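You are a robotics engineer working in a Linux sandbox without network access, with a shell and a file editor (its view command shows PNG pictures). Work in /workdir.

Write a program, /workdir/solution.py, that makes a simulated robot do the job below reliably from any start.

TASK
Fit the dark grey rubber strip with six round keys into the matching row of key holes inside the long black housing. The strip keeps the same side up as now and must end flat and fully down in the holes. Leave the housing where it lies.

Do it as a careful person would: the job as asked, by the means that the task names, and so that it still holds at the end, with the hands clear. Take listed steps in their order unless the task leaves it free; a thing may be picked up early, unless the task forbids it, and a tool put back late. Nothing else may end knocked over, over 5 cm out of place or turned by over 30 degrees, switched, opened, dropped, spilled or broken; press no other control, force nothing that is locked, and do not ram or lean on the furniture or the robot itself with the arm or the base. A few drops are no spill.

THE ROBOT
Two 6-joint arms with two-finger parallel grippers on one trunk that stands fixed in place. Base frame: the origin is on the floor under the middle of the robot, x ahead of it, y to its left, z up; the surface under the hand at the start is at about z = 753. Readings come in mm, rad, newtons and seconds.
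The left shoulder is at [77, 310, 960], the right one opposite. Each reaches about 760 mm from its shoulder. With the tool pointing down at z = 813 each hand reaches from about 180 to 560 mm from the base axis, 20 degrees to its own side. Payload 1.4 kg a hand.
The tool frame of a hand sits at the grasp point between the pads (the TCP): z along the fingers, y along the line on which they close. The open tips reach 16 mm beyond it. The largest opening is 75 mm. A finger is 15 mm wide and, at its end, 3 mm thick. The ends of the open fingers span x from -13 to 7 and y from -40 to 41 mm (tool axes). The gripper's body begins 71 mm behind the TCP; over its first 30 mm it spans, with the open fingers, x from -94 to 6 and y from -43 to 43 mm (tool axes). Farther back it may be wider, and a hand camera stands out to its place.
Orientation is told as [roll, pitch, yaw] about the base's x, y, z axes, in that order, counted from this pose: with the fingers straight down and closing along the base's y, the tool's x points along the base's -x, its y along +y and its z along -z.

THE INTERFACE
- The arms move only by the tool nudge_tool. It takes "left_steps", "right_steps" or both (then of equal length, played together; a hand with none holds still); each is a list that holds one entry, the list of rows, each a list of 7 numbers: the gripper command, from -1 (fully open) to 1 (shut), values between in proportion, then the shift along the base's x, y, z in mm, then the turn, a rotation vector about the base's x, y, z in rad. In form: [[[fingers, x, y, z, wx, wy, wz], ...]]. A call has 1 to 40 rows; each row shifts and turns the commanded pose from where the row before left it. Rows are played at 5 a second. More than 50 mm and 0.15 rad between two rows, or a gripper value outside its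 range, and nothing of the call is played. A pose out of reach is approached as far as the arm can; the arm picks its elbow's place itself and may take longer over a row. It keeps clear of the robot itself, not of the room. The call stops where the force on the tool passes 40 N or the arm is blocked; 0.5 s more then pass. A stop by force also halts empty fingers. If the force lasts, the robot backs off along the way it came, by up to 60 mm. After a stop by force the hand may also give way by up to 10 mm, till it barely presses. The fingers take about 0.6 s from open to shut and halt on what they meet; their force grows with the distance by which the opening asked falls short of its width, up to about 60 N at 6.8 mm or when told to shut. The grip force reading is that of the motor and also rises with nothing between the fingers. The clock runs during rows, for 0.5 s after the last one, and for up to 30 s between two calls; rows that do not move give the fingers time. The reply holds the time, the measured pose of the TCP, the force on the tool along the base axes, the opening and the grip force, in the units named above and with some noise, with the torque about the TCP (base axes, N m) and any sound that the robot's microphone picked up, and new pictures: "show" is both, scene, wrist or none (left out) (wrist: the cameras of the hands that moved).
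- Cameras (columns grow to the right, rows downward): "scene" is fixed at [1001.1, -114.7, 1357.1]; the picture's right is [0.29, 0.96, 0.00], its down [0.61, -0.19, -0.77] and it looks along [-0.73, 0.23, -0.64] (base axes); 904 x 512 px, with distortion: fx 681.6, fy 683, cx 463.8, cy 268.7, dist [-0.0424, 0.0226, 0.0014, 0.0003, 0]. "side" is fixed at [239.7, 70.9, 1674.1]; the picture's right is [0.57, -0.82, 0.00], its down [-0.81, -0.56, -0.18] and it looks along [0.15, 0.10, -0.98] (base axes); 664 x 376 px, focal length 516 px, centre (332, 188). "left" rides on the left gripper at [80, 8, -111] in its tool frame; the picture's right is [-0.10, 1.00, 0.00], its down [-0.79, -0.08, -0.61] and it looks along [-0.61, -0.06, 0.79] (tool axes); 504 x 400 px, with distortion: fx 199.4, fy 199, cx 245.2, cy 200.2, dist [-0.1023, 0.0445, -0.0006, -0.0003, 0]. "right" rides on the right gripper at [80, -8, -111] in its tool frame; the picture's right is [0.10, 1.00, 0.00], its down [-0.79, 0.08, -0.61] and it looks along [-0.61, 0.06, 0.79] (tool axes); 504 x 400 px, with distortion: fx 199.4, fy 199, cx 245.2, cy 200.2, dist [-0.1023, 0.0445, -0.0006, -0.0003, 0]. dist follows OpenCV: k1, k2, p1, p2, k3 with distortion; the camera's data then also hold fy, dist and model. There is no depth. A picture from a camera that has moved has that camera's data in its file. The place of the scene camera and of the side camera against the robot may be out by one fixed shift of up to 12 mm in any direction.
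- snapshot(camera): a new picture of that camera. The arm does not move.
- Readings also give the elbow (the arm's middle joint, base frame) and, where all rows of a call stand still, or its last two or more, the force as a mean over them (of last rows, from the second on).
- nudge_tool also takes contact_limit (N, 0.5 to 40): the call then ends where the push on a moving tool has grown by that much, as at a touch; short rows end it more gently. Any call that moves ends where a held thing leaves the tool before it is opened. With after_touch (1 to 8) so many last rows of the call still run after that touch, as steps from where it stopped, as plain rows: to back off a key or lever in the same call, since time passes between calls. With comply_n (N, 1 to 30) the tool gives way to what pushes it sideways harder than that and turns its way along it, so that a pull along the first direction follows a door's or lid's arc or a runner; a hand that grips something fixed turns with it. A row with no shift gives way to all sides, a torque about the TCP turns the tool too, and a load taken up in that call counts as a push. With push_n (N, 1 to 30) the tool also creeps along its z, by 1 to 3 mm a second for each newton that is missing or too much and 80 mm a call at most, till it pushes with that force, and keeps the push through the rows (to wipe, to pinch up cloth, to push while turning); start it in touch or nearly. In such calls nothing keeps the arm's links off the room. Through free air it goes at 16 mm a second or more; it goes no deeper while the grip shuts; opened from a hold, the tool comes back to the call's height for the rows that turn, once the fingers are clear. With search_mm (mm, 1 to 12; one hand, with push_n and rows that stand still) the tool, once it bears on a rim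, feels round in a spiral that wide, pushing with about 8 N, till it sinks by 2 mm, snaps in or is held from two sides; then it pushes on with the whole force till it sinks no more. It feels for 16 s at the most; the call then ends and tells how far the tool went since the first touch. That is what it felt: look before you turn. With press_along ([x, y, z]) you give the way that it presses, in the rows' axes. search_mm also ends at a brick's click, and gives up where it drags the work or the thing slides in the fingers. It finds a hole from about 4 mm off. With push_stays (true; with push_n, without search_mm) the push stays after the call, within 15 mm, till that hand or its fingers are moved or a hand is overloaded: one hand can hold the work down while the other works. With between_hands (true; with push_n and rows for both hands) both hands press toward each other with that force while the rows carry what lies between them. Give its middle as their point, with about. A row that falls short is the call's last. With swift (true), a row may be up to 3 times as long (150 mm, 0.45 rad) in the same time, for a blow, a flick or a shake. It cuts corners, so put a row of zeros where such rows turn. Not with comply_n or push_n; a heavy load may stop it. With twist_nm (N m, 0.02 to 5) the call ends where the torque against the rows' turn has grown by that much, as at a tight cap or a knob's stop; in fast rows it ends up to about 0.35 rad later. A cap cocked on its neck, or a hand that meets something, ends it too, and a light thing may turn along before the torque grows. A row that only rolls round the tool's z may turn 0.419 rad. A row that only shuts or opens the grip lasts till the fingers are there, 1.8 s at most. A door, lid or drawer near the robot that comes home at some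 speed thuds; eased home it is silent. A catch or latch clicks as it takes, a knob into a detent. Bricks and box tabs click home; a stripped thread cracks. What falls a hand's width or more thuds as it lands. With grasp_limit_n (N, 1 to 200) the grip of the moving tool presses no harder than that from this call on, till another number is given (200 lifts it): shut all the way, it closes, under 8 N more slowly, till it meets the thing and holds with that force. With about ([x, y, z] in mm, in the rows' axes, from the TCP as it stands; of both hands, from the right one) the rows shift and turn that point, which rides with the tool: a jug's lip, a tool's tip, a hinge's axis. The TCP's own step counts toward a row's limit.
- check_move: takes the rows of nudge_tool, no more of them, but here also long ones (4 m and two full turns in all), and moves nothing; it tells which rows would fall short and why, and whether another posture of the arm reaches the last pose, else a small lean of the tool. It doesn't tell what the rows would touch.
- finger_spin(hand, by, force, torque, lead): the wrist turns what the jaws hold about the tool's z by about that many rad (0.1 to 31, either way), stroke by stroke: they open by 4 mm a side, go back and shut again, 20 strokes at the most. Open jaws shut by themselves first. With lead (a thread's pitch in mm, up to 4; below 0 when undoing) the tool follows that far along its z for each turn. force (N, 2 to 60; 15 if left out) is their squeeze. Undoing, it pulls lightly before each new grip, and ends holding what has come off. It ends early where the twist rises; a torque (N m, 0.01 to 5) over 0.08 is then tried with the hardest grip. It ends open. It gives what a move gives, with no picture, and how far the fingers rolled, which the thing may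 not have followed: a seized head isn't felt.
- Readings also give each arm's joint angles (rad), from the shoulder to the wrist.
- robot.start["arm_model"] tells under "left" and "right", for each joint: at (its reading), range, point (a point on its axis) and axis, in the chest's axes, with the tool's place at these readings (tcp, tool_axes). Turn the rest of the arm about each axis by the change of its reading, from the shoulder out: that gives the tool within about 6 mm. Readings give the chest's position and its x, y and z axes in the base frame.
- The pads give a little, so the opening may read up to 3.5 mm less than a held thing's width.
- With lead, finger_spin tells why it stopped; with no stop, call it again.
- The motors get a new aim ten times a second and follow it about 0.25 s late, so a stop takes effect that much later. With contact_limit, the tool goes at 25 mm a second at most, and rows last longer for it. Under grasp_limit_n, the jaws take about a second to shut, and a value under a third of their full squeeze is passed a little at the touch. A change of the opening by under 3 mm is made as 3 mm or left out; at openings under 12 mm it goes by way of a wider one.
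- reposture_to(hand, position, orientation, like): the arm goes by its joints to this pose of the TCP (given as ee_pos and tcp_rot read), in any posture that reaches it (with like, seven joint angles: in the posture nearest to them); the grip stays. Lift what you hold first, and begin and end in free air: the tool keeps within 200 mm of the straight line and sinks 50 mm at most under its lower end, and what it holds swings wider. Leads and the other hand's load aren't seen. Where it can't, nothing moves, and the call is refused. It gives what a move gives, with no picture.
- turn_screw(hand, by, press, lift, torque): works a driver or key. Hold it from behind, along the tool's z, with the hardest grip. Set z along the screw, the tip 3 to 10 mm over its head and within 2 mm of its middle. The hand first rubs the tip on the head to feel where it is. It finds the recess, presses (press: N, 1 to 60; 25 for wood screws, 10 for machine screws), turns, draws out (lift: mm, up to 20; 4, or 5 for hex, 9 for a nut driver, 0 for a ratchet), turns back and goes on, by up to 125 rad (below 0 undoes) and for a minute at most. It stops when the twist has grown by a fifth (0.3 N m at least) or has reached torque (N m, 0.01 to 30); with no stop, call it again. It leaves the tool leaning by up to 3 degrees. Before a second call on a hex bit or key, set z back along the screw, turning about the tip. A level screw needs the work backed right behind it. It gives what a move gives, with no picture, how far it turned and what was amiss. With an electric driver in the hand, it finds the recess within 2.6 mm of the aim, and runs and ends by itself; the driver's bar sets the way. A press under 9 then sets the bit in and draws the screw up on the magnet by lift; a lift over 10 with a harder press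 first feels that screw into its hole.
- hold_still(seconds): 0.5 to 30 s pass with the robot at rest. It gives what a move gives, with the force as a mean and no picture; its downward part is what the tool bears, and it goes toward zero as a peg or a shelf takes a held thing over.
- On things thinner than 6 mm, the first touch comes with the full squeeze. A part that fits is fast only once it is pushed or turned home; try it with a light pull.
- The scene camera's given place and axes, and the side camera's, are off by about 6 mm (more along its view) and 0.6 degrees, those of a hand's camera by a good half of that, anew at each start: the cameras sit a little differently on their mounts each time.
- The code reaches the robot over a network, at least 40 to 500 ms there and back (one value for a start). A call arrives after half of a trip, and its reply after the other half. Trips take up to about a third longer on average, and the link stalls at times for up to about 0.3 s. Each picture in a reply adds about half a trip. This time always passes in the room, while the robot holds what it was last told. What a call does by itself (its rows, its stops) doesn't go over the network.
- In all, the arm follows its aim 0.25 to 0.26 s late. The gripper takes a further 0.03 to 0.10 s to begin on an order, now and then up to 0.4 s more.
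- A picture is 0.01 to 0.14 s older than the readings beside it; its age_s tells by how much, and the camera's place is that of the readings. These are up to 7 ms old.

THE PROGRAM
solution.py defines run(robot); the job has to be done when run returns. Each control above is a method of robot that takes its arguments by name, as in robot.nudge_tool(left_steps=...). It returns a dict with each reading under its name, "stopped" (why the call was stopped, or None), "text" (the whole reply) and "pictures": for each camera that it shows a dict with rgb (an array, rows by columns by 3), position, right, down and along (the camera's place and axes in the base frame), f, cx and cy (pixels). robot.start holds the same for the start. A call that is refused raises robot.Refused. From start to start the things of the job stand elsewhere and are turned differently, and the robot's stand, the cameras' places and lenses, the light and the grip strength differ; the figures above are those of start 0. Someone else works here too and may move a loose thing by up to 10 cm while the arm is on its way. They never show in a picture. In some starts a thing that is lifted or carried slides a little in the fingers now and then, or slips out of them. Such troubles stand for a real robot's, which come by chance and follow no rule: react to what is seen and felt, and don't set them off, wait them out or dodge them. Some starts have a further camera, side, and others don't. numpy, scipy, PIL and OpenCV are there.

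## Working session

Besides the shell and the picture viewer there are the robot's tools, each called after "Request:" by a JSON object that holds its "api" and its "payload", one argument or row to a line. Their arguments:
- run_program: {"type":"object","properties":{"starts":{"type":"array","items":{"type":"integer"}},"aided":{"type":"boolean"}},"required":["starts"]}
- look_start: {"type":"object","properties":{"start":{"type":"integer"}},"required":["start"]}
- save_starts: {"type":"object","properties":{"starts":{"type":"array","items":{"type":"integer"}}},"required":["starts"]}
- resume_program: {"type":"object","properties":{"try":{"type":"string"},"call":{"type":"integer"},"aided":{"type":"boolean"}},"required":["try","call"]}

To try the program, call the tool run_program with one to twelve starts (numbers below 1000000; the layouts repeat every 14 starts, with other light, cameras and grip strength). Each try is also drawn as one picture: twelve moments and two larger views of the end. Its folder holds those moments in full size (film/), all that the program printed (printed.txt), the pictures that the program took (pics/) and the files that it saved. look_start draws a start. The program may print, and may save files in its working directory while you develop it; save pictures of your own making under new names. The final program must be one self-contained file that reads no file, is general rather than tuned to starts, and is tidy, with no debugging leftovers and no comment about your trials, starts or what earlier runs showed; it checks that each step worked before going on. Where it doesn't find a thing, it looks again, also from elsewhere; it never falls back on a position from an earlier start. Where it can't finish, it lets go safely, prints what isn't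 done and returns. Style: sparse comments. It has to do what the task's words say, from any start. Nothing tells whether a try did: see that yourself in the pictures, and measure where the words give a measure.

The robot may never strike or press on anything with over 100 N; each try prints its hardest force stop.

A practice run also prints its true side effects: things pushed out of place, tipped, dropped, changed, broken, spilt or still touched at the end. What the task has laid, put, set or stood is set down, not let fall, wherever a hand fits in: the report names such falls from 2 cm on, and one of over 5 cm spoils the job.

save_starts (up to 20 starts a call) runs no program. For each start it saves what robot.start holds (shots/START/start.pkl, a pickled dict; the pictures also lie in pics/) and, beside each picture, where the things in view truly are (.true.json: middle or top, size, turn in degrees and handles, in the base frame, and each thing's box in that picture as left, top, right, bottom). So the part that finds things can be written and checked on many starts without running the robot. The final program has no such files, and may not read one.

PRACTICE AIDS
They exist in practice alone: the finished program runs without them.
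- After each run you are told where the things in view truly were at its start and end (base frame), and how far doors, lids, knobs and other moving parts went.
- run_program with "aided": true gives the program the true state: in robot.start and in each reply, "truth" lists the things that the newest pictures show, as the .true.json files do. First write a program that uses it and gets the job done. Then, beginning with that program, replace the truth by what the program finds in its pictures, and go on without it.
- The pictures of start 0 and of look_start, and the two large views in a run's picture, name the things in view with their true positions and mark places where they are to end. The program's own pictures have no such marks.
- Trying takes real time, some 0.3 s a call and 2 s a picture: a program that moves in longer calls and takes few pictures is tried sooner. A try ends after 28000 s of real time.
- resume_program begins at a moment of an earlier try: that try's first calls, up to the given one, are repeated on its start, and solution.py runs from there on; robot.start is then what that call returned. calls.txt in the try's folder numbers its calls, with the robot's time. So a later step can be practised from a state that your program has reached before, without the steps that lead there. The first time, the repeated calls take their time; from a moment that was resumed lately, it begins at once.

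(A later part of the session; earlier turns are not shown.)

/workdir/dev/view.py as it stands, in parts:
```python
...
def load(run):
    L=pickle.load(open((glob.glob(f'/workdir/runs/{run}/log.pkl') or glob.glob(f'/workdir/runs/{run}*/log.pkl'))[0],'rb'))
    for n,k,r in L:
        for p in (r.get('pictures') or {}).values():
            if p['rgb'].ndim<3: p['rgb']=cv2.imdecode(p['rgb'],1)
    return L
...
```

```bash
cd /workdir; cat src/d_job.py
```

```text
def row_of(housing):
    """The frame of the row of holes, with x away from the robot."""
    return housing if housing.R[0, 0] > 0 else housing @ HALF_TURN


def over_seat(housing, height):
    """The strip with its keys this high over their seat, leaning away from the housing's wall."""
    wall = np.sign(housing.R[0, 0])
    lean = rot(EX * ROLL * wall)
    return row_of(housing) @ Pose((SEAT + height - 7) * EZ + 7 * lean[:, 2] - EY * wall * (height > 15), lean)


def fit_of(strip):
    """For a strip in the row's frame: how far the worse end key is off its hole, and how far above its seat."""
    ends = np.outer(ROW[[0, -1]], EX)
    return norm((strip @ (ends - 7 * EZ) - ends)[:, :2], axis=1).max(), (strip @ ends)[:, 2].max() - SEAT


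class Job:
    def __init__(self, robot):
        self.robot = robot
        self.arms = [Arm(robot, 'left'), Arm(robot, 'right')]
        self.arm = None
        self.housing = None
        self.keys = STRIP
        self.held = None  # the strip in the tool frame, as long as it may be between the fingers
        self.source = None  # where it last lay on the mat
        self.inserter = None  # the arm and tilt that last took it to the housing

    def park(self, arm):
        place = Pose([260, 400 if arm.side == 'left' else -400, 980], DOWN)
        if norm(arm.pose.p - place.p) > 30:
            arm.rise(HIGH)
            arm.move(place)

    def use(self, arm):
        for other in self.arms:
            if other is not arm:
                self.park(other)
        self.arm = arm

    def fixed_views(self):
        for name in ('side', 'scene'):
            if name in self.robot.start['pictures']:
                yield View(self.robot.snapshot(camera=name)['pictures'][name])

    def views(self):
        if self.arm:
            yield self.arm.look()
        yield from self.fixed_views()
        self.use(None)
        yield from self.fixed_views()
        for k, x, y in [(0, 430, 90), (1, 430, -70), (1, 490, -10), (0, 490, 160), (0, 360, 20), (1, 370, -150)]:
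            self.use(self.arms[k])
            self.arm.move(self.arm.nearest(Pose([x, y, 900], rot(-EY * 0.2) @ DOWN)))
            yield self.arm.look()

    def locate(self, name, find):
        height = TABLE + TOP
        for view in self.views():
            pose = find(view, Pose([430, 20, height]), (240, 300))
            if pose:
                eye = view.pose.p
                say('located', name, ps(pose), eye, tru())
                return Pose(eye + (pose.p - eye) * (eye[2] - height) / (eye[2] - pose.p[2]), rot(EZ * pose.yaw))
        raise Setback('the %s was not found' % name)

    def reaching(self, places, tilts, bend=0.9):
        """The arm and the least forward tilt of its fingers that reach all these places."""
        for tilt in np.radians(tilts):
            for arm in sorted(self.arms, key=lambda a: a is not self.arm):
                if all(arm.reaches(place @ arm.grasp(tilt), bend) for place in places):
                    return arm, tilt

    def bare_places(self, strip):
        """Places beside the housing with room for the strip and the fingers; the strip's own place counts as bare."""
        self.use(None)
        views, found = list(self.fixed_views()), []
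        room = np.stack(np.broadcast_arrays(np.arange(-60.0, 61, 4), np.arange(-40.0, 41, 4)[:, None], -TOP), -1)
        for y in (54, -90, 62, -98, 72, -108, 85, -120, 100, -140):
            for x in sorted(range(-96, 97, 12), key=abs):
                place = Pose([*(self.housing @ [x, y, 0])[:2], TABLE + TOP], self.housing.flat().R)
                bare = np.all(np.abs((strip.inv @ place @ room)[..., :2]) < [90, 26], -1)
                for view in views:
                    bare |= view.shows_mat(place @ room)
                if bare.mean() > 0.985:
                    found.append(place)
        return found

    def plan(self, strip, may_relay):
        """Arm and tilt for the insertion, and the move, if any, that first lays the strip within better reach."""
        seat, steep, shallow = over_seat(self.housing, 0), (8, 11, 14, 17), (20, 23, 26, 29, 32)
        direct = self.reaching([strip, seat], steep)
        if may_relay and not direct:
            places = self.bare_places(strip)
            for tilts in (steep, shallow):
                for tilt in steep + shallow[:1]:
                    for place in places:
                        second = self.reaching([place, seat], [tilt], 0.95)
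                        first = second and self.reaching([strip, place], tilts, 0.8)
                        if first:
                            return (*second, (*first, place))
        direct = direct or self.reaching([strip, seat], shallow) or self.reaching([strip, seat], shallow[::-1], 0.6)
        if not direct:
            raise Setback('the strip is out of reach')
        return (*direct, None)

    def measure_housing(self, tilt):
        arm, housing = self.arm, self.housing
        self.housing = None
        arm.grip_to(WIDE)
        for height in (100, 55):
            arm.move(arm.nearest(housing.flat() @ arm.grasp(tilt) + height * EZ))
            view = arm.look()
            seen = view.fit(HOUSING, housing, (0.05, 0.05, 0.05), 15)
            if not seen or len(seen.marks) < 14:
                seen = view.find_housing(Pose(housing.p), 150)
            say('housing', ps(seen))
            if not seen:
                raise Setback('the housing is not where it was seen')
            housing = arm.level(seen)
        arm.housing = self.housing = housing
        say('lean', eul(arm.lean))
        arm.rise(HIGH)

    def see_housing(self, view):
        arm = self.arm
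        arm.housing = view.fit(HOUSING, arm.housing, (0.03, 0.01, 0.02), 8)
        if not arm.housing or len(arm.housing.marks) < 8:
            arm.housing = None
            raise Setback('the housing is not where it was seen')
        self.housing = arm.housing
        return arm.housing

    def see_strip(self, guess, reach):
        view, level = self.arm.look(), guess.flat(guess.yaw)
        strip = view.fit(self.keys, guess, (0.02, 0.1, 1), 10, level.R)
        if not strip or len(strip.marks) < 6:
            found = view.find_strip(Pose(guess.p), reach + 70)
            if found:
                found = found if found.R[:, 0] @ guess.R[:, 0] > 0 else found @ HALF_TURN
                strip = view.fit(self.keys, found, (0.02, 0.1, 1)) or strip
        say('strip', ps(strip), tru())
        if not strip or len(strip.marks) < 5 or norm((strip.p - guess.p)[:2]) > reach:
            raise Setback('the strip is not where it was seen')
        return strip

    def approach(self, strip, hand, lowest):
        """Comes down over the strip. Its uneven keys make it seem to slope and to drift, which tells its ends apart."""
        arm, seen = self.arm, []
        self.keys = STRIP
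        for height, reach in ((95, 45), (45, 12), (lowest, 8)):
            arm.move(strip.flat(strip.yaw) @ hand + height * EZ)
            strip = self.see_strip(strip, reach)
            seen.append((strip, arm.pose.p))
        first, _, last = [pose.inv @ tcp - tcp @ strip.flat(strip.yaw).R for pose, tcp in seen]
        evidence = (first - last) @ [1, 0, 1.5] + 60 * sum(pose.R[2, 0] for pose, _ in seen)
        self.keys = [('key', x * EX) for x in ROW + np.sign(evidence) * UNEVEN]
        say('direction', evidence, (first - last) @ [1, 0, 1.5], tru())
        return strip

    def gauge(self, strip):
        """Learns where the fingertips are, as the camera sees it, by touching the mat beside the strip."""
        arm = self.arm
        arm.touch(30)
        strip = self.see_strip(strip, 6)
        tip = arm.tip + arm.pose.R[2] * (strip.p[2] - TOP - (arm.pose @ arm.tip)[2])
        say('tip', tip)
        if norm(tip - TIP) > 16:
            raise Setback('something is in the way of the fingers')
        arm.tip = tip
        return strip

    def take(self, strip, tilt, bite, slack, roll=0.0):
        """Shuts the fingers on the strip at this bite, trying again till the camera confirms it."""
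        arm, width = self.arm, self.arm.opening
        for _ in range(36):
            hand, level = arm.grasp(tilt, bite, roll), strip.flat(strip.yaw)
            miss = level.inv @ (arm.pose @ hand.inv).p
            say('miss', miss)
            room = (arm.opening - WIDTH) / 2 - 1
            if np.all(np.abs(miss) < [4, min(room + 1, 3), slack]):
                self.held = Pose(arm.pose.inv @ strip.p, arm.grasp(tilt).R.T @ rot(-EY * strip.R[2, 0]))
                arm.fingers(0, rows=9, grasp_limit_n=12)
                gripped = 12 < arm.opening < 18
                if gripped:
                    strip = self.check_grip(arm.look())
                    arm.tip = np.array([arm.tip[0], self.held.p[1], arm.tip[2]])
                    say('bite', self.bite())
                    if abs(self.bite() - bite) < slack:
                        return
                arm.fingers(NARROW if gripped else width)
                self.held = None
            else:
                lined_up = abs(miss[1]) < room or miss[2] < bite - 1.5
                arm.move(level @ hand + (0 if lined_up else bite + 3) * EZ, free=False)
            strip = self.see_strip(strip, 8)
        raise Setback('the fingers did not get the strip by its plate')

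    def lift(self):
        arm = self.arm
        arm.rise(arm.pose.p[2] + max(15, self.source.p[2] + CARRY - (arm.pose @ self.held).p[2]), step=12)
        self.check_grip(arm.look())

    def pick(self, strip, tilt, bite, slack):
        self.arm.grip_to(WIDE)
        strip = self.gauge(self.approach(strip, self.arm.grasp(tilt), 10))
        self.source = strip.flat(strip.yaw)
        self.take(strip, tilt, bite, slack)
        self.lift()

    def bite(self):
        return -(self.held.inv @ self.arm.tip)[2]

    def check_grip(self, view):
        arm = self.arm
        strip = view.fit(self.keys, arm.pose @ self.held, (0.003, 0.1, 0.05), 8)
        say('held', ps(strip and arm.pose.inv @ strip), arm.opening, strip and len(strip.marks), tru())
        if not strip or not 12 < arm.opening < 18:
            raise Setback('the strip does not lie right in the hand')
        self.held = arm.pose.inv @ strip
        return strip

    def set_down(self, place):
        arm = self.arm
        goal = Pose([*place.p[:2], self.source.p[2]], place.R) @ self.held.inv
        arm.rise(goal.p[2] + CARRY, step=12)
        arm.move(arm.nearest(goal + CARRY * EZ), step=20)
        arm.move(arm.nearest(goal + 7 * EZ), step=10)
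        arm.touch(24)
        arm.fingers(WIDE)
        self.held = None
        arm.rise(HIGH, step=15)

    def compare(self, view, strip):
        """How the strip fits the holes, both taken from one picture."""
        rel = row_of(self.see_housing(view)).inv @ strip
        say('   rel', ps(rel), 'fit', np.array(fit_of(rel)), '| H', ps(self.arm.housing))
        return fit_of(rel)

    def hover(self, height):
        arm = self.arm
        arm.move(over_seat(arm.housing, height) @ self.held.inv, step=max(5, height / 2), free=height > 15)
        view = arm.look()
        strip = self.check_grip(view)
        if self.bite() > 4.9:
            raise Setback('the strip has slid in the fingers')
        return self.compare(view, strip)

    def insert(self):
        for height, tolerance in ((CARRY - 3, 3.5), (19, 2.2)):
            if not any(self.hover(height)[0] < tolerance for _ in range(8)):
                raise Setback('the strip could not be lined up')
        self.arm.fingers(0, grasp_limit_n=50)
        height = 8.5
        for _ in range(30):
            off, above = self.hover(height)
            entered = above < 4.8
            # Fingertips nearer to the floor would wedge between the wall and the display's ribs.
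            if entered and off < 2 and SEAT + above - self.bite() > 2:
                return
            height = 2.1 + self.bite() / 2 if entered or off < (1.0 if above > 6.2 else 1.5) else 8.5
        raise Setback('the keys did not enter the holes')

    def release(self):
        """Opens just enough to free the strip, and makes sure that the fingers do not take the housing along."""
        arm = self.arm
        away = rot(arm.housing.R[:, 0] * ROLL) @ EZ
        for width in (17.6, 17.6, 18.0, 18.0):
            arm.fingers(width)
            low, housing = arm.pose, self.see_housing(arm.look())
            for _ in range(4):
                arm.move(arm.pose + 4 * away, step=4, free=False)
                if arm.pose.p[2] > low.p[2] + 3:
                    break
            lifted = self.see_housing(arm.look()).p[2] - housing.p[2]
            say('release', arm.opening, 'rose', arm.pose.p - low.p, 'lifted', lifted, tru())
            if lifted < 0.6 * (arm.pose.p[2] - low.p[2]):
                self.held = None
                arm.move(arm.pose + 28 * away, step=10)
                arm.fingers(WIDE)
                return
            arm.move(low, step=4, free=False)
            arm.fingers(0)
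            arm.move(low + 2.5 * away, step=4, free=False)
        raise Setback('the fingers stick in the housing')

    def seated(self):
        view = self.arm.look()
        strip = view.fit(self.keys, row_of(self.see_housing(view)) + SEAT * EZ, (0.003, 0.1, 0.05), 4)
        say('final', ps(strip), tru())
        if not strip or len(strip.marks) < 5:
            return False
        off, above = self.compare(view, strip)
        return off < 2.5 and above < 1.6

    def inspect(self, arm, tilt):
        self.use(arm)
        if not arm.housing:
            self.measure_housing(tilt)
        arm.grip_to(WIDE)
        arm.move(row_of(arm.housing) @ arm.grasp(tilt) + 48 * EZ)
        return self.seated()

    def take_out(self, strip, arm, tilt):
        """Brings a strip that lies askew in the housing back to the mat."""
        self.use(arm)
        side = (arm.housing.inv @ strip.p)[1]
        roll = ROLL * np.sign(strip.R[:, 0] @ arm.housing.R[:, 0]) * (1 if side > -18 else -1)
        arm.grip_to(NARROW)
        self.take(self.approach(strip, arm.grasp(tilt, roll=roll), 18), tilt, 4.0, 1.4, roll)
        self.lift()
        self.set_down(self.source)

    def clear(self):
        """Lays down what is held and lifts the hand away."""
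        if self.held:
            self.arm.fingers(0, rows=9)
            if self.arm.opening > 4:
                self.set_down(self.source)
            self.held = None
        if self.arm:
            self.arm.rise(HIGH)

    def fetch(self):
        """Finds the strip and picks it up with the arm that will fit it."""
        may_relay = True
        for _ in range(6):
            strip = self.locate('strip', View.find_strip).flat()
            x, y, _ = self.housing.inv @ strip.p
            if self.inserter and abs(x) < 150 and -58 < y < 22:
                say('NOTE take out', x, y)
                self.take_out(strip, *self.inserter)
                continue
            arm, tilt, relay = self.plan(strip, may_relay)
            say('PLAN', arm.side, np.degrees(tilt), relay and (relay[0].side, np.degrees(relay[1]), relay[2].p))
            if not arm.housing:
                self.use(arm)
                self.measure_housing(tilt)
            elif relay:
                self.use(relay[0])
                self.pick(strip, relay[1], 5.5, 1.8)
                self.set_down(relay[2])
                may_relay = False
            else:
                self.use(arm)
                self.pick(strip, tilt, BITE, 0.75)
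                self.inserter = arm, tilt
                return
        raise Setback('the strip could not be picked up')

    def attempt(self):
        self.housing = self.housing or self.locate('housing', View.find_housing)
        if self.inserter:
            if self.inspect(*self.inserter):
                return
            self.arm.rise(HIGH)
        self.fetch()
        self.insert()
        self.release()
        if not self.seated():
            raise Setback('the strip is not fully down in the holes')


def run(robot):
    job = Job(robot)
    for _ in range(8):
        try:
            job.clear()
            job.attempt()
            outcome = 'The strip is seated.'
            break
        except (Setback, robot.Refused) as setback:
            say('SETBACK', setback)
            outcome = 'The strip is not fitted: %s.' % setback
    try:
        job.clear()
        job.use(None)
    except (Setback, robot.Refused) as setback:
        outcome += ' The hands are not clear: %s.' % setback
    print(outcome)
```

```bash
cd /workdir; cat dev/devtools.py; cat dev/ins.py; cat dev/brief.sh dev/lg.sh; python - <<'E'
import pickle
print([s for s in range(60) if 'side' not in pickle.load(open(f'shots/{s}/start.pkl','rb'))['pictures']])
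E
dev/mk.sh src/d_job.py
```

```text
import pickle, traceback
np.set_printoptions(precision=2, suppress=True, linewidth=220)
LOG = []; TXT = []
def say(*a): TXT.append(f'[{len(LOG)-1}] ' + ' '.join(str(np.round(x, 2)) if isinstance(x, (float, np.floating)) else str(x) for x in a))
def eul(R): return np.degrees(Rotation.from_matrix(R).as_euler('xyz'))
def ps(P): return None if P is None else f'{P.p} {eul(P.R)}' + (f' n={len(P.marks)}/{len(P.misses)} rms={np.sqrt((P.misses[P.misses<.8]**2).mean()):.2f}' if hasattr(P, 'marks') else '')
def true(name='silicone key strip'):
    for n, k, r in LOG[::-1]:
        for t in r.get('truth') or []:
            if t['name'] == name: return t
def tru():
    s, h = true(), true('key holes')
    return '' if not s or not h else f"T {s['centre']} {s['yaw']} {s['tilt']} {s['foot_top_z']} H {h['top'][:2]} {h['yaw']}"
class Spy:
    def __init__(s, robot):
        s.r = robot; s.start = robot.start; s.Refused = robot.Refused; LOG.clear(); TXT.clear(); LOG.append(('start', {}, dict(robot.start)))
    def __getattr__(s, name):
        def f(**kw):
            r = getattr(s.r, name)(**kw); LOG.append((name, kw, dict(r)))
            if r.get('stopped'): say('STOPPED', r['stopped'][:150])
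            for line in r['text'].split('\n'):
                if any(w in line for w in ('short', 'sound', 'heard', 'thud', 'click', 'reach')): say('TEXT', line[:200])
            return r
        return f
_run = run
def run(robot):
    try: _run(Spy(robot))
    except Exception: say(traceback.format_exc()); print('CRASH')
    finally:
        for n, k, r in LOG:
            r['pictures'] = {c: dict(p, rgb=cv2.imencode('.png', np.asarray(p['rgb']))[1]) for c, p in (r.get('pictures') or {}).items()}
        pickle.dump(LOG, open('log.pkl', 'wb')); open('log.txt', 'w').write('\n'.join(TXT) + '\n')
import re,sys,glob
num=lambda s:[float(x) for x in re.findall(r'-?\d+\.?\d*',s)]
for f in sorted(sum([glob.glob(f'/workdir/runs/{a}*/log.txt') for a in sys.argv[1:]],[])):
    o=f.split('/')[3][4:]+': '; m=0
    for l in open(f):
        if '] miss' in l: m+=1
        elif '] bite' in l: o+='m%d b%.1f '%(m,num(l)[1]); m=0
        elif '] tip ' in l: o+='tip%.1f '%num(l)[3]
        elif '] direction' in l: o+='dir%.0f '%num(l)[1]
        elif ' rel ' in l:
            v=num(l.split('fit')[1]); o+='%.1f/%.1f '%(v[0],v[1]) if v[1]<13 else '^'
        elif '] release' in l: v=num(l); o+='REL(%.1f rose %.1f lift %.1f) '%(v[1],v[4],v[5])
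        elif '] PLAN' in l: w=l.split(); o+='<%s%.0f%s> '%(w[2][0],float(w[3]),'' if w[4]=='None' else '*')
        elif 'SETBACK' in l: o+='!!['+l.split('SETBACK')[1].strip()+'@%d] '%num(l)[0]
        elif 'STOPPED' in l or 'TEXT' in l or 'NOTE' in l: o+='{'+l.strip()[:70]+'} '
        elif 'Traceback' in l: o+='CRASH '
    print(o)
#!/bin/bash
/workdir/dev/lg.sh $1 ${2:-150} | grep -v 'mv \[' | grep -v '] strip \[' | grep -v '] held \[' | grep -v tips | grep -v '] miss ' | grep -v '] fingers' | grep -v '] housing \[' | grep -v '] slope' | sed -E 's/\| H.*//; s/n=[0-9/]+//'
#!/bin/bash
# compact log
sed -E 's/ +/ /g; s/\[ /[/g; s/\.0([],  ])/\1/g; s/ rms=[0-9.]+//g' /workdir/runs/$1/log.txt | cut -c1-${2:-200}
[]
```

Request:
{"api": "run_program", "payload": {
  "starts": [26,27,28,29,30,31,32,33,34,35,36,37],
  "aided": true
}}

```text
start 26: the program ran to its end; ended at 331 s after 243 calls; force stops 0; side effects: none; picture: runs/026_start26/film.png
truly, at the start (base frame, mm): silicone key strip middle [473.0, 63.0, 757.0], turned -147.0 degrees; key holes top [493.0, -117.0, 755.0], turned 163.0 degrees; lot card middle [416.0, -250.0, 761.0], turned -90.0 degrees; panel housing middle [499.0, -97.0, 768.0], turned 163.0 degrees; key strip tray middle [540.0, -250.0, 771.0], turned -92.0 degrees; circuit board middle [464.0, -407.0, 793.0], turned -135.0 degrees; circuit board middle [479.0, -399.0, 766.0], turned -105.0 degrees; inspection stamp middle [450.0, 185.0, 792.0], turned 0.0 degrees; circuit board middle [466.0, -426.0, 783.0], turned -93.0 degrees; circuit board middle [511.0, -396.0, 765.0], turned -149.0 degrees; circuit board middle [523.0, -404.0, 784.0], turned -115.0 degrees; circuit board middle [546.0, -401.0,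 772.0], turned 94.0 degrees; circuit board middle [493.0, -449.0, 774.0], turned -126.0 degrees; ink pad middle [585.0, 192.0, 761.0], turned -90.0 degrees; circuit board middle [599.0, -396.0, 771.0], turned -84.0 degrees; circuit board middle [528.0, -469.0, 774.0], turned -139.0 degrees
truly, at the end (base frame, mm): silicone key strip middle [493.0, -117.0, 760.0], turned 163.0 degrees; key holes top [492.0, -118.0, 755.0], turned 163.0 degrees; circuit board middle [464.0, -407.0, 793.0], turned -135.0 degrees; circuit board middle [466.0, -426.0, 783.0], turned -93.0 degrees; lot card middle [416.0, -250.0, 761.0], turned -90.0 degrees; circuit board middle [479.0, -399.0, 766.0], turned -105.0 degrees; circuit board middle [493.0, -449.0, 774.0], turned -126.0 degrees; circuit board middle [511.0, -396.0, 765.0], turned -149.0 degrees; circuit board middle [523.0, -404.0, 784.0], turned -115.0 degrees; circuit board middle [528.0, -469.0, 774.0], turned -139.0 degrees; inspection stamp middle [450.0, 185.0, 792.0], turned 0.0 degrees; circuit board middle [546.0, -401.0, 772.0], turned 94.0 degrees; circuit board middle [551.0, -475.0, 776.0], turned -115.0 degrees; key strip tray middle [540.0, -250.0, 771.0], turned -92.0 degrees; circuit board middle [578.0, -476.0, 777.0], turned -142.0 degrees; circuit board middle [599.0, -396.0, 771.0], turned -84.0 degrees
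truly, parts that move: tester lid turns from 0 (shut) to 100 (open) degrees: -0 at the start, -0 to -0 on the way, -0 at the end
The strip is seated.

start 27: the program ran to its end; ended at 113 s after 92 calls; force stops 0; side effects: none; picture: runs/026_start27/film.png
truly, at the start (base frame, mm): silicone key strip middle [329.0, 129.0, 757.0], turned 134.0 degrees; key holes top [405.0, -16.0, 755.0], turned -177.0 degrees; inspection stamp middle [350.0, 235.0, 792.0], turned 0.0 degrees; lot card middle [316.0, -200.0, 761.0], turned -90.0 degrees; panel housing middle [404.0, 5.0, 768.0], turned -177.0 degrees; key strip tray middle [440.0, -200.0, 771.0], turned -92.0 degrees; ink pad middle [485.0, 242.0, 761.0], turned -90.0 degrees; circuit board middle [364.0, -357.0, 793.0], turned -135.0 degrees; circuit board middle [411.0, -346.0, 765.0], turned -149.0 degrees; circuit board middle [379.0, -349.0, 766.0], turned -105.0 degrees; circuit board middle [423.0, -354.0, 784.0], turned -115.0 degrees; circuit board middle [446.0, -351.0, 772.0], turned 94.0 degrees; circuit board middle [366.0, -376.0, 783.0], turned -93.0 degrees; tester mains plug middle [645.0, 288.0, 819.0], turned 0.0 degrees; circuit board middle [499.0, -346.0, 771.0], turned -84.0 degrees; red reject bin middle [650.0, -55.0, 783.0], turned -89.0 degrees
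truly, at the end (base frame, mm): silicone key strip middle [404.0, -19.0, 760.0], turned -177.0 degrees; key holes top [404.0, -18.0, 755.0], turned -177.0 degrees; circuit board middle [364.0, -357.0, 793.0], turned -135.0 degrees; circuit board middle [366.0, -376.0, 783.0], turned -93.0 degrees; circuit board middle [393.0, -399.0, 774.0], turned -126.0 degrees; circuit board middle [379.0, -349.0, 766.0], turned -105.0 degrees; circuit board middle [402.0, -423.0, 776.0], turned -39.0 degrees; circuit board middle [423.0, -354.0, 784.0], turned -115.0 degrees; circuit board middle [428.0, -419.0, 774.0], turned -139.0 degrees; circuit board middle [411.0, -346.0, 765.0], turned -149.0 degrees; inspection stamp middle [350.0, 235.0, 792.0], turned 0.0 degrees; circuit board middle [451.0, -425.0, 776.0], turned -115.0 degrees; circuit board middle [446.0, -351.0, 772.0], turned 94.0 degrees; circuit board middle [478.0, -426.0, 777.0], turned -142.0 degrees; lot card middle [316.0, -200.0, 761.0], turned -90.0 degrees; circuit board middle [499.0, -346.0, 771.0], turned -84.0 degrees
The strip is seated.

start 28: the program ran to its end; ended at 239 s after 167 calls; force stops 0; side effects: none; picture: runs/026_start28/film.png
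truly, at the start (base frame, mm): silicone key strip middle [497.0, 40.0, 757.0], turned 34.0 degrees; key holes top [507.0, -85.0, 755.0], turned -15.0 degrees; inspection stamp middle [450.0, 185.0, 792.0], turned 0.0 degrees; lot card middle [416.0, -250.0, 761.0], turned -90.0 degrees; panel housing middle [501.0, -105.0, 768.0], turned -15.0 degrees; ink pad middle [585.0, 192.0, 761.0], turned -90.0 degrees; key strip tray middle [540.0, -250.0, 771.0], turned -92.0 degrees; circuit board middle [464.0, -407.0, 793.0], turned -135.0 degrees; circuit board middle [466.0, -426.0, 783.0], turned -93.0 degrees; circuit board middle [479.0, -399.0, 766.0], turned -105.0 degrees; circuit board middle [511.0, -396.0, 765.0], turned -149.0 degrees; circuit board middle [523.0, -404.0, 784.0], turned -115.0 degrees; circuit board middle [546.0, -401.0, 772.0], turned 94.0 degrees; circuit board middle [493.0, -449.0, 774.0], turned -126.0 degrees
truly, at the end (base frame, mm): silicone key strip middle [507.0, -80.0, 760.0], turned -15.0 degrees; key holes top [508.0, -81.0, 755.0], turned -15.0 degrees; circuit board middle [464.0, -407.0, 793.0], turned -135.0 degrees; circuit board middle [466.0, -426.0, 783.0], turned -93.0 degrees; lot card middle [416.0, -250.0, 761.0], turned -90.0 degrees; circuit board middle [479.0, -399.0, 766.0], turned -105.0 degrees; circuit board middle [493.0, -449.0, 774.0], turned -126.0 degrees; circuit board middle [511.0, -396.0, 765.0], turned -149.0 degrees; circuit board middle [523.0, -404.0, 784.0], turned -115.0 degrees; circuit board middle [528.0, -469.0, 774.0], turned -139.0 degrees; inspection stamp middle [450.0, 185.0, 792.0], turned 0.0 degrees; circuit board middle [546.0, -401.0, 772.0], turned 94.0 degrees; circuit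 board middle [551.0, -475.0, 776.0], turned -115.0 degrees; circuit board middle [578.0, -476.0, 777.0], turned -142.0 degrees; key strip tray middle [540.0, -250.0, 771.0], turned -92.0 degrees; circuit board middle [599.0, -396.0, 771.0], turned -84.0 degrees
truly, parts that move: tester lid turns from 0 (shut) to 100 (open) degrees: -0 at the start, -0 to -0 on the way, -0 at the end
The strip is seated.

start 29: the program ran to its end; ended at 105 s after 65 calls; force stops 0; side effects: none; picture: runs/026_start29/film.png
truly, at the start (base frame, mm): silicone key strip middle [423.0, 28.0, 757.0], turned 18.0 degrees; key holes top [435.0, -105.0, 755.0], turned 167.0 degrees; lot card middle [366.0, -250.0, 761.0], turned -90.0 degrees; panel housing middle [440.0, -84.0, 768.0], turned 167.0 degrees; inspection stamp middle [400.0, 185.0, 792.0], turned 0.0 degrees; key strip tray middle [490.0, -250.0, 771.0], turned -92.0 degrees; circuit board middle [414.0, -407.0, 793.0], turned -135.0 degrees; ink pad middle [535.0, 192.0, 761.0], turned -90.0 degrees; circuit board middle [461.0, -396.0, 765.0], turned -149.0 degrees; circuit board middle [429.0, -399.0, 766.0], turned -105.0 degrees; circuit board middle [473.0, -404.0, 784.0], turned -115.0 degrees; circuit board middle [416.0, -426.0, 783.0], turned -93.0 degrees; circuit board middle [496.0, -401.0, 772.0], turned 94.0 degrees; circuit board middle [443.0, -449.0, 774.0], turned -126.0 degrees; circuit board middle [549.0, -396.0, 771.0], turned -84.0 degrees; circuit board middle [478.0, -469.0, 774.0], turned -139.0 degrees
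truly, at the end (base frame, mm): silicone key strip middle [435.0, -106.0, 760.0], turned -13.0 degrees; key holes top [434.0, -107.0, 755.0], turned 167.0 degrees; circuit board middle [414.0, -407.0, 793.0], turned -135.0 degrees; circuit board middle [416.0, -426.0, 783.0], turned -93.0 degrees; circuit board middle [429.0, -399.0, 766.0], turned -105.0 degrees; circuit board middle [443.0, -449.0, 774.0], turned -126.0 degrees; lot card middle [366.0, -250.0, 761.0], turned -90.0 degrees; circuit board middle [461.0, -396.0, 765.0], turned -149.0 degrees; circuit board middle [473.0, -404.0, 784.0], turned -115.0 degrees; circuit board middle [478.0, -469.0, 774.0], turned -139.0 degrees; circuit board middle [496.0, -401.0, 772.0], turned 94.0 degrees; inspection stamp middle [400.0, 185.0, 792.0], turned 0.0 degrees; circuit board middle [501.0, -475.0, 776.0], turned -115.0 degrees; circuit board middle [528.0, -476.0, 777.0], turned -142.0 degrees; key strip tray middle [490.0, -250.0, 771.0], turned -92.0 degrees; circuit board middle [549.0, -396.0, 771.0], turned -84.0 degrees
The strip is seated.

start 30: the program ran to its end; ended at 89 s after 72 calls; force stops 0; side effects: none; picture: runs/026_start30/film.png
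truly, at the start (base frame, mm): silicone key strip middle [392.0, 53.0, 757.0], turned -49.0 degrees; key holes top [392.0, -78.0, 755.0], turned 4.0 degrees; panel housing middle [394.0, -99.0, 768.0], turned 4.0 degrees; lot card middle [316.0, -250.0, 761.0], turned -90.0 degrees; key strip tray middle [440.0, -250.0, 771.0], turned -92.0 degrees; circuit board middle [364.0, -407.0, 793.0], turned -135.0 degrees; circuit board middle [411.0, -396.0, 765.0], turned -149.0 degrees; circuit board middle [379.0, -399.0, 766.0], turned -105.0 degrees; inspection stamp middle [350.0, 185.0, 792.0], turned 0.0 degrees; circuit board middle [423.0, -404.0, 784.0], turned -115.0 degrees; circuit board middle [446.0, -401.0, 772.0], turned 94.0 degrees; circuit board middle [366.0, -426.0, 783.0], turned -93.0 degrees; red reject bin middle [650.0, -105.0, 783.0], turned -89.0 degrees; circuit board middle [499.0, -396.0, 771.0], turned -84.0 degrees; circuit board middle [649.0, -106.0, 762.0], turned 3.0 degrees; ink pad middle [485.0, 192.0, 761.0], turned -90.0 degrees
truly, at the end (base frame, mm): silicone key strip middle [392.0, -78.0, 760.0], turned 4.0 degrees; key holes top [392.0, -78.0, 755.0], turned 4.0 degrees; circuit board middle [364.0, -407.0, 793.0], turned -135.0 degrees; circuit board middle [366.0, -426.0, 783.0], turned -93.0 degrees; circuit board middle [379.0, -399.0, 766.0], turned -105.0 degrees; circuit board middle [393.0, -449.0, 774.0], turned -126.0 degrees; circuit board middle [423.0, -404.0, 784.0], turned -115.0 degrees; circuit board middle [411.0, -396.0, 765.0], turned -149.0 degrees; circuit board middle [402.0, -473.0, 776.0], turned -39.0 degrees; circuit board middle [428.0, -469.0, 774.0], turned -139.0 degrees; lot card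 middle [316.0, -250.0, 761.0], turned -90.0 degrees; circuit board middle [446.0, -401.0, 772.0], turned 94.0 degrees; circuit board middle [451.0, -475.0, 776.0], turned -115.0 degrees; circuit board middle [478.0, -476.0, 777.0], turned -142.0 degrees; inspection stamp middle [350.0, 185.0, 792.0], turned 0.0 degrees; circuit board middle [499.0, -396.0, 771.0], turned -84.0 degrees
The strip is seated.

start 31: the program ran to its end; ended at 102 s after 81 calls; force stops 0; side effects: none; picture: runs/026_start31/film.png
truly, at the start (base frame, mm): silicone key strip middle [449.0, 76.0, 757.0], turned -167.0 degrees; key holes top [441.0, -61.0, 755.0], turned -171.0 degrees; lot card middle [366.0, -250.0, 761.0], turned -90.0 degrees; panel housing middle [437.0, -40.0, 768.0], turned -171.0 degrees; key strip tray middle [490.0, -250.0, 771.0], turned -92.0 degrees; circuit board middle [414.0, -407.0, 793.0], turned -135.0 degrees; circuit board middle [429.0, -399.0, 766.0], turned -105.0 degrees; circuit board middle [416.0, -426.0, 783.0], turned -93.0 degrees; circuit board middle [461.0, -396.0, 765.0], turned -149.0 degrees; inspection stamp middle [400.0, 185.0, 792.0], turned 0.0 degrees; circuit board middle [473.0, -404.0, 784.0], turned -115.0 degrees; circuit board middle [496.0, -401.0, 772.0], turned 94.0 degrees; circuit board middle [443.0, -449.0, 774.0], turned -126.0 degrees; ink pad middle [535.0, 192.0, 761.0], turned -90.0 degrees; circuit board middle [549.0, -396.0, 771.0], turned -84.0 degrees; circuit board middle [478.0, -469.0, 774.0], turned -139.0 degrees
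truly, at the end (base frame, mm): silicone key strip middle [440.0, -61.0, 760.0], turned -171.0 degrees; key holes top [440.0, -62.0, 755.0], turned -171.0 degrees; circuit board middle [414.0, -407.0, 793.0], turned -135.0 degrees; circuit board middle [416.0, -426.0, 783.0], turned -93.0 degrees; circuit board middle [429.0, -399.0, 766.0], turned -105.0 degrees; circuit board middle [443.0, -449.0, 774.0], turned -126.0 degrees; lot card middle [366.0, -250.0, 761.0], turned -90.0 degrees; circuit board middle [461.0, -396.0, 765.0], turned -149.0 degrees; circuit board middle [473.0, -404.0, 784.0], turned -115.0 degrees; circuit board middle [452.0, -473.0, 776.0], turned -39.0 degrees; circuit board middle [478.0, -469.0, 774.0], turned -139.0 degrees; circuit board middle [496.0, -401.0, 772.0], turned 94.0 degrees; inspection stamp middle [400.0, 185.0, 792.0], turned 0.0 degrees; circuit board middle [501.0, -475.0, 776.0], turned -115.0 degrees; circuit board middle [528.0, -476.0, 777.0], turned -142.0 degrees; key strip tray middle [490.0, -250.0, 771.0], turned -92.0 degrees
The strip is seated.

start 32: the program ran to its end; ended at 84 s after 64 calls; force stops 0; side effects: none; picture: runs/026_start32/film.png
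truly, at the start (base frame, mm): silicone key strip middle [462.0, 70.0, 757.0], turned 150.0 degrees; key holes top [414.0, -43.0, 755.0], turned -14.0 degrees; lot card middle [316.0, -250.0, 761.0], turned -90.0 degrees; panel housing middle [409.0, -63.0, 768.0], turned -14.0 degrees; key strip tray middle [440.0, -250.0, 771.0], turned -92.0 degrees; circuit board middle [364.0, -407.0, 793.0], turned -135.0 degrees; circuit board middle [411.0, -396.0, 765.0], turned -149.0 degrees; circuit board middle [379.0, -399.0, 766.0], turned -105.0 degrees; circuit board middle [423.0, -404.0, 784.0], turned -115.0 degrees; circuit board middle [366.0, -426.0, 783.0], turned -93.0 degrees; circuit board middle [446.0, -401.0, 772.0], turned 94.0 degrees; inspection stamp middle [350.0, 185.0, 792.0], turned 0.0 degrees; circuit board middle [393.0, -449.0, 774.0], turned -126.0 degrees; circuit board middle [499.0, -396.0, 771.0], turned -84.0 degrees; red reject bin middle [650.0, -105.0, 783.0], turned -89.0 degrees; circuit board middle [428.0, -469.0, 774.0], turned -139.0 degrees
truly, at the end (base frame, mm): silicone key strip middle [413.0, -42.0, 760.0], turned 166.0 degrees; key holes top [414.0, -41.0, 755.0], turned -14.0 degrees; circuit board middle [364.0, -407.0, 793.0], turned -135.0 degrees; circuit board middle [366.0, -426.0, 783.0], turned -93.0 degrees; circuit board middle [379.0, -399.0, 766.0], turned -105.0 degrees; circuit board middle [393.0, -449.0, 774.0], turned -126.0 degrees; circuit board middle [423.0, -404.0, 784.0], turned -115.0 degrees; circuit board middle [411.0, -396.0, 765.0], turned -149.0 degrees; circuit board middle [402.0, -473.0, 776.0], turned -39.0 degrees; circuit board middle [428.0, -469.0, 774.0], turned -139.0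 degrees; lot card middle [316.0, -250.0, 761.0], turned -90.0 degrees; circuit board middle [446.0, -401.0, 772.0], turned 94.0 degrees; circuit board middle [451.0, -475.0, 776.0], turned -115.0 degrees; inspection stamp middle [350.0, 185.0, 792.0], turned 0.0 degrees; circuit board middle [478.0, -476.0, 777.0], turned -142.0 degrees; key strip tray middle [440.0, -250.0, 771.0], turned -92.0 degrees
The strip is seated.

start 33: the program ran to its end; ended at 208 s after 146 calls; force stops 0; side effects: none; picture: runs/026_start33/film.png
truly, at the start (base frame, mm): silicone key strip middle [428.0, 99.0, 757.0], turned 132.0 degrees; key holes top [499.0, -22.0, 755.0], turned 2.0 degrees; inspection stamp middle [450.0, 185.0, 792.0], turned 0.0 degrees; lot card middle [416.0, -250.0, 761.0], turned -90.0 degrees; panel housing middle [500.0, -43.0, 768.0], turned 2.0 degrees; key strip tray middle [540.0, -250.0, 771.0], turned -92.0 degrees; ink pad middle [585.0, 192.0, 761.0], turned -90.0 degrees; circuit board middle [464.0, -407.0, 793.0], turned -135.0 degrees; circuit board middle [479.0, -399.0, 766.0], turned -105.0 degrees; circuit board middle [466.0, -426.0, 783.0], turned -93.0 degrees; circuit board middle [511.0, -396.0, 765.0], turned -149.0 degrees; circuit board middle [523.0, -404.0, 784.0], turned -115.0 degrees; circuit board middle [546.0, -401.0, 772.0], turned 94.0 degrees; circuit board middle [493.0, -449.0, 774.0], turned -126.0 degrees; circuit board middle [599.0, -396.0, 771.0], turned -84.0 degrees; tester mains plug middle [745.0, 238.0, 819.0], turned 0.0 degrees
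truly, at the end (base frame, mm): silicone key strip middle [498.0, -22.0, 760.0], turned -178.0 degrees; key holes top [499.0, -21.0, 755.0], turned 2.0 degrees; circuit board middle [464.0, -407.0, 793.0], turned -135.0 degrees; circuit board middle [466.0, -426.0, 783.0], turned -93.0 degrees; lot card middle [416.0, -250.0, 761.0], turned -90.0 degrees; circuit board middle [479.0, -399.0, 766.0], turned -105.0 degrees; circuit board middle [493.0, -449.0, 774.0], turned -126.0 degrees; circuit board middle [511.0, -396.0, 765.0], turned -149.0 degrees; circuit board middle [523.0, -404.0, 784.0], turned -115.0 degrees; circuit board middle [528.0, -469.0, 774.0], turned -139.0 degrees; circuit board middle [546.0, -401.0, 772.0], turned 94.0 degrees; inspection stamp middle [450.0, 185.0, 792.0], turned 0.0 degrees; circuit board middle [551.0, -475.0, 776.0], turned -115.0 degrees; key strip tray middle [540.0, -250.0, 771.0], turned -92.0 degrees; circuit board middle [578.0, -476.0, 777.0], turned -142.0 degrees; circuit board middle [599.0, -396.0, 771.0], turned -84.0 degrees
The strip is seated.

start 34: the program ran to its end; ended at 638 s after 582 calls; force stops 0; side effects: none; picture: runs/026_start34/film.png
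truly, at the start (base frame, mm): silicone key strip middle [511.0, 132.0, 757.0], turned 0.0 degrees; key holes top [489.0, -9.0, 755.0], turned 5.0 degrees; inspection stamp middle [450.0, 235.0, 792.0], turned 0.0 degrees; lot card middle [416.0, -200.0, 761.0], turned -90.0 degrees; ink pad middle [585.0, 242.0, 761.0], turned -90.0 degrees; panel housing middle [491.0, -30.0, 768.0], turned 5.0 degrees; key strip tray middle [540.0, -200.0, 771.0], turned -92.0 degrees; circuit board middle [464.0, -357.0, 793.0], turned -135.0 degrees; circuit board middle [466.0, -376.0, 783.0], turned -93.0 degrees; circuit board middle [479.0, -349.0, 766.0], turned -105.0 degrees; circuit board middle [511.0, -346.0, 765.0], turned -149.0 degrees; circuit board middle [523.0, -354.0, 784.0], turned -115.0 degrees; tester mains plug middle [745.0, 288.0, 819.0], turned 0.0 degrees; circuit board middle [546.0, -351.0, 772.0], turned 94.0 degrees; circuit board middle [493.0, -399.0, 774.0], turned -126.0 degrees
truly, at the end (base frame, mm): silicone key strip middle [441.0, 81.0, 759.0], turned 6.0 degrees; key holes top [489.0, -9.0, 755.0], turned 5.0 degrees; circuit board middle [464.0, -357.0, 793.0], turned -135.0 degrees; circuit board middle [466.0, -376.0, 783.0], turned -93.0 degrees; circuit board middle [493.0, -399.0, 774.0], turned -126.0 degrees; circuit board middle [479.0, -349.0, 766.0], turned -105.0 degrees; inspection stamp middle [450.0, 235.0, 792.0], turned 0.0 degrees; circuit board middle [511.0, -346.0, 765.0], turned -149.0 degrees; circuit board middle [523.0, -354.0, 784.0], turned -115.0 degrees; circuit board middle [528.0, -419.0, 774.0], turned -139.0 degrees; lot card middle [416.0, -200.0, 761.0], turned -90.0 degrees; circuit board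 middle [551.0, -425.0, 776.0], turned -115.0 degrees; circuit board middle [546.0, -351.0, 772.0], turned 94.0 degrees; circuit board middle [578.0, -426.0, 777.0], turned -142.0 degrees; circuit board middle [599.0, -346.0, 771.0], turned -84.0 degrees; key strip tray middle [540.0, -200.0, 771.0], turned -92.0 degrees
The strip is not fitted: the strip is not where it was seen.

start 35: the program ran to its end; ended at 101 s after 80 calls; force stops 0; side effects: none; picture: runs/026_start35/film.png
truly, at the start (base frame, mm): silicone key strip middle [477.0, -11.0, 757.0], turned -142.0 degrees; key holes top [420.0, -88.0, 755.0], turned 0.0 degrees; lot card middle [316.0, -300.0, 761.0], turned -90.0 degrees; panel housing middle [420.0, -109.0, 768.0], turned 0.0 degrees; key strip tray middle [440.0, -300.0, 771.0], turned -92.0 degrees; circuit board middle [364.0, -457.0, 793.0], turned -135.0 degrees; circuit board middle [411.0, -446.0, 765.0], turned -149.0 degrees; circuit board middle [379.0, -449.0, 766.0], turned -105.0 degrees; circuit board middle [423.0, -454.0, 784.0], turned -115.0 degrees; circuit board middle [446.0, -451.0, 772.0], turned 94.0 degrees; circuit board middle [366.0, -476.0, 783.0], turned -93.0 degrees; circuit board middle [499.0, -446.0, 771.0], turned -84.0 degrees; red reject bin middle [650.0, -155.0, 783.0], turned -89.0 degrees; inspection stamp middle [350.0, 135.0, 792.0], turned 0.0 degrees; circuit board middle [649.0, -156.0, 762.0], turned 3.0 degrees; circuit board middle [428.0, -519.0, 774.0], turned -139.0 degrees
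truly, at the end (base frame, mm): silicone key strip middle [420.0, -85.0, 760.0], turned -180.0 degrees; key holes top [420.0, -85.0, 755.0], turned 0.0 degrees; circuit board middle [364.0, -457.0, 793.0], turned -135.0 degrees; circuit board middle [366.0, -476.0, 783.0], turned -93.0 degrees; lot card middle [316.0, -300.0, 761.0], turned -90.0 degrees; circuit board middle [379.0, -449.0, 766.0], turned -105.0 degrees; circuit board middle [411.0, -446.0, 765.0], turned -149.0 degrees; circuit board middle [423.0, -454.0, 784.0], turned -115.0 degrees; circuit board middle [393.0, -499.0, 774.0], turned -126.0 degrees; circuit board middle [446.0, -451.0, 772.0], turned 94.0 degrees; circuit board middle [402.0, -523.0, 776.0], turned -39.0 degrees; circuit board middle [428.0, -519.0, 774.0], turned -139.0 degrees; key strip tray middle [440.0, -300.0, 771.0], turned -92.0 degrees; circuit board middle [451.0, -525.0, 776.0], turned -115.0 degrees; circuit board middle [478.0, -526.0, 777.0], turned -142.0 degrees; circuit board middle [499.0, -446.0, 771.0], turned -84.0 degrees
truly, parts that move: tester lid turns from 0 (shut) to 100 (open) degrees: -0 at the start, -0 to -0 on the way, -0 at the end
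The strip is seated.

start 36: the program ran to its end; ended at 160 s after 136 calls; force stops 0; side effects: none; picture: runs/026_start36/film.png
truly, at the start (base frame, mm): silicone key strip middle [471.0, 68.0, 757.0], turned 28.0 degrees; key holes top [433.0, -50.0, 755.0], turned 9.0 degrees; inspection stamp middle [400.0, 185.0, 792.0], turned 0.0 degrees; lot card middle [366.0, -250.0, 761.0], turned -90.0 degrees; ink pad middle [535.0, 192.0, 761.0], turned -90.0 degrees; panel housing middle [436.0, -71.0, 768.0], turned 9.0 degrees; key strip tray middle [490.0, -250.0, 771.0], turned -92.0 degrees; circuit board middle [414.0, -407.0, 793.0], turned -135.0 degrees; circuit board middle [429.0, -399.0, 766.0], turned -105.0 degrees; circuit board middle [416.0, -426.0, 783.0], turned -93.0 degrees; circuit board middle [461.0, -396.0, 765.0], turned -149.0 degrees; circuit board middle [473.0, -404.0, 784.0], turned -115.0 degrees; circuit board middle [496.0, -401.0, 772.0], turned 94.0 degrees; tester mains plug middle [695.0, 238.0, 819.0], turned 0.0 degrees; circuit board middle [443.0, -449.0, 774.0], turned -126.0 degrees; circuit board middle [549.0, -396.0, 771.0], turned -84.0 degrees
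truly, at the end (base frame, mm): silicone key strip middle [433.0, -50.0, 760.0], turned 8.0 degrees; key holes top [434.0, -50.0, 755.0], turned 8.0 degrees; circuit board middle [414.0, -407.0, 793.0], turned -135.0 degrees; circuit board middle [416.0, -426.0, 783.0], turned -93.0 degrees; circuit board middle [429.0, -399.0, 766.0], turned -105.0 degrees; circuit board middle [443.0, -449.0, 774.0], turned -126.0 degrees; lot card middle [366.0, -250.0, 761.0], turned -90.0 degrees; circuit board middle [461.0, -396.0, 765.0], turned -149.0 degrees; circuit board middle [473.0, -404.0, 784.0], turned -115.0 degrees; circuit board middle [478.0, -469.0, 774.0], turned -139.0 degrees; circuit board middle [496.0, -401.0, 772.0], turned 94.0 degrees; inspection stamp middle [400.0, 185.0, 792.0], turned 0.0 degrees; circuit board middle [501.0, -475.0, 776.0], turned -115.0 degrees; circuit board middle [528.0, -476.0, 777.0], turned -142.0 degrees; key strip tray middle [490.0, -250.0, 771.0], turned -92.0 degrees; circuit board middle [549.0, -396.0, 771.0], turned -84.0 degrees
The strip is seated.

start 37: the program ran to its end; ended at 183 s after 128 calls; force stops 0; side effects: none; picture: runs/026_start37/film.png
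truly, at the start (base frame, mm): silicone key strip middle [417.0, 6.0, 757.0], turned -23.0 degrees; key holes top [413.0, -82.0, 755.0], turned -8.0 degrees; inspection stamp middle [350.0, 185.0, 792.0], turned 0.0 degrees; lot card middle [316.0, -250.0, 761.0], turned -90.0 degrees; key strip tray middle [440.0, -250.0, 771.0], turned -92.0 degrees; panel housing middle [410.0, -103.0, 768.0], turned -8.0 degrees; ink pad middle [485.0, 192.0, 761.0], turned -90.0 degrees; circuit board middle [364.0, -407.0, 793.0], turned -135.0 degrees; circuit board middle [411.0, -396.0, 765.0], turned -149.0 degrees; circuit board middle [423.0, -404.0, 784.0], turned -115.0 degrees; circuit board middle [446.0, -401.0, 772.0], turned 94.0 degrees; circuit board middle [379.0, -399.0, 766.0], turned -105.0 degrees; circuit board middle [366.0, -426.0, 783.0], turned -93.0 degrees; circuit board middle [499.0, -396.0, 771.0], turned -84.0 degrees; circuit board middle [393.0, -449.0, 774.0], turned -126.0 degrees; circuit board middle [428.0, -469.0, 774.0], turned -139.0 degrees
truly, at the end (base frame, mm): silicone key strip middle [413.0, -83.0, 760.0], turned -8.0 degrees; key holes top [412.0, -82.0, 755.0], turned -8.0 degrees; circuit board middle [364.0, -407.0, 793.0], turned -135.0 degrees; circuit board middle [366.0, -426.0, 783.0], turned -93.0 degrees; circuit board middle [379.0, -399.0, 766.0], turned -105.0 degrees; circuit board middle [393.0, -449.0, 774.0], turned -126.0 degrees; circuit board middle [423.0, -404.0, 784.0], turned -115.0 degrees; circuit board middle [411.0, -396.0, 765.0], turned -149.0 degrees; circuit board middle [402.0, -473.0, 776.0], turned -39.0 degrees; circuit board middle [428.0, -469.0, 774.0], turned -139.0 degrees;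 lot card middle [316.0, -250.0, 761.0], turned -90.0 degrees; circuit board middle [446.0, -401.0, 772.0], turned 94.0 degrees; circuit board middle [451.0, -475.0, 776.0], turned -115.0 degrees; circuit board middle [478.0, -476.0, 777.0], turned -142.0 degrees; inspection stamp middle [350.0, 185.0, 792.0], turned 0.0 degrees; key strip tray middle [440.0, -250.0, 771.0], turned -92.0 degrees
truly, parts that move: tester lid turns from 0 (shut) to 100 (open) degrees: -0 at the start, -0 to -0 on the way, -0 at the end
The strip is seated.
```

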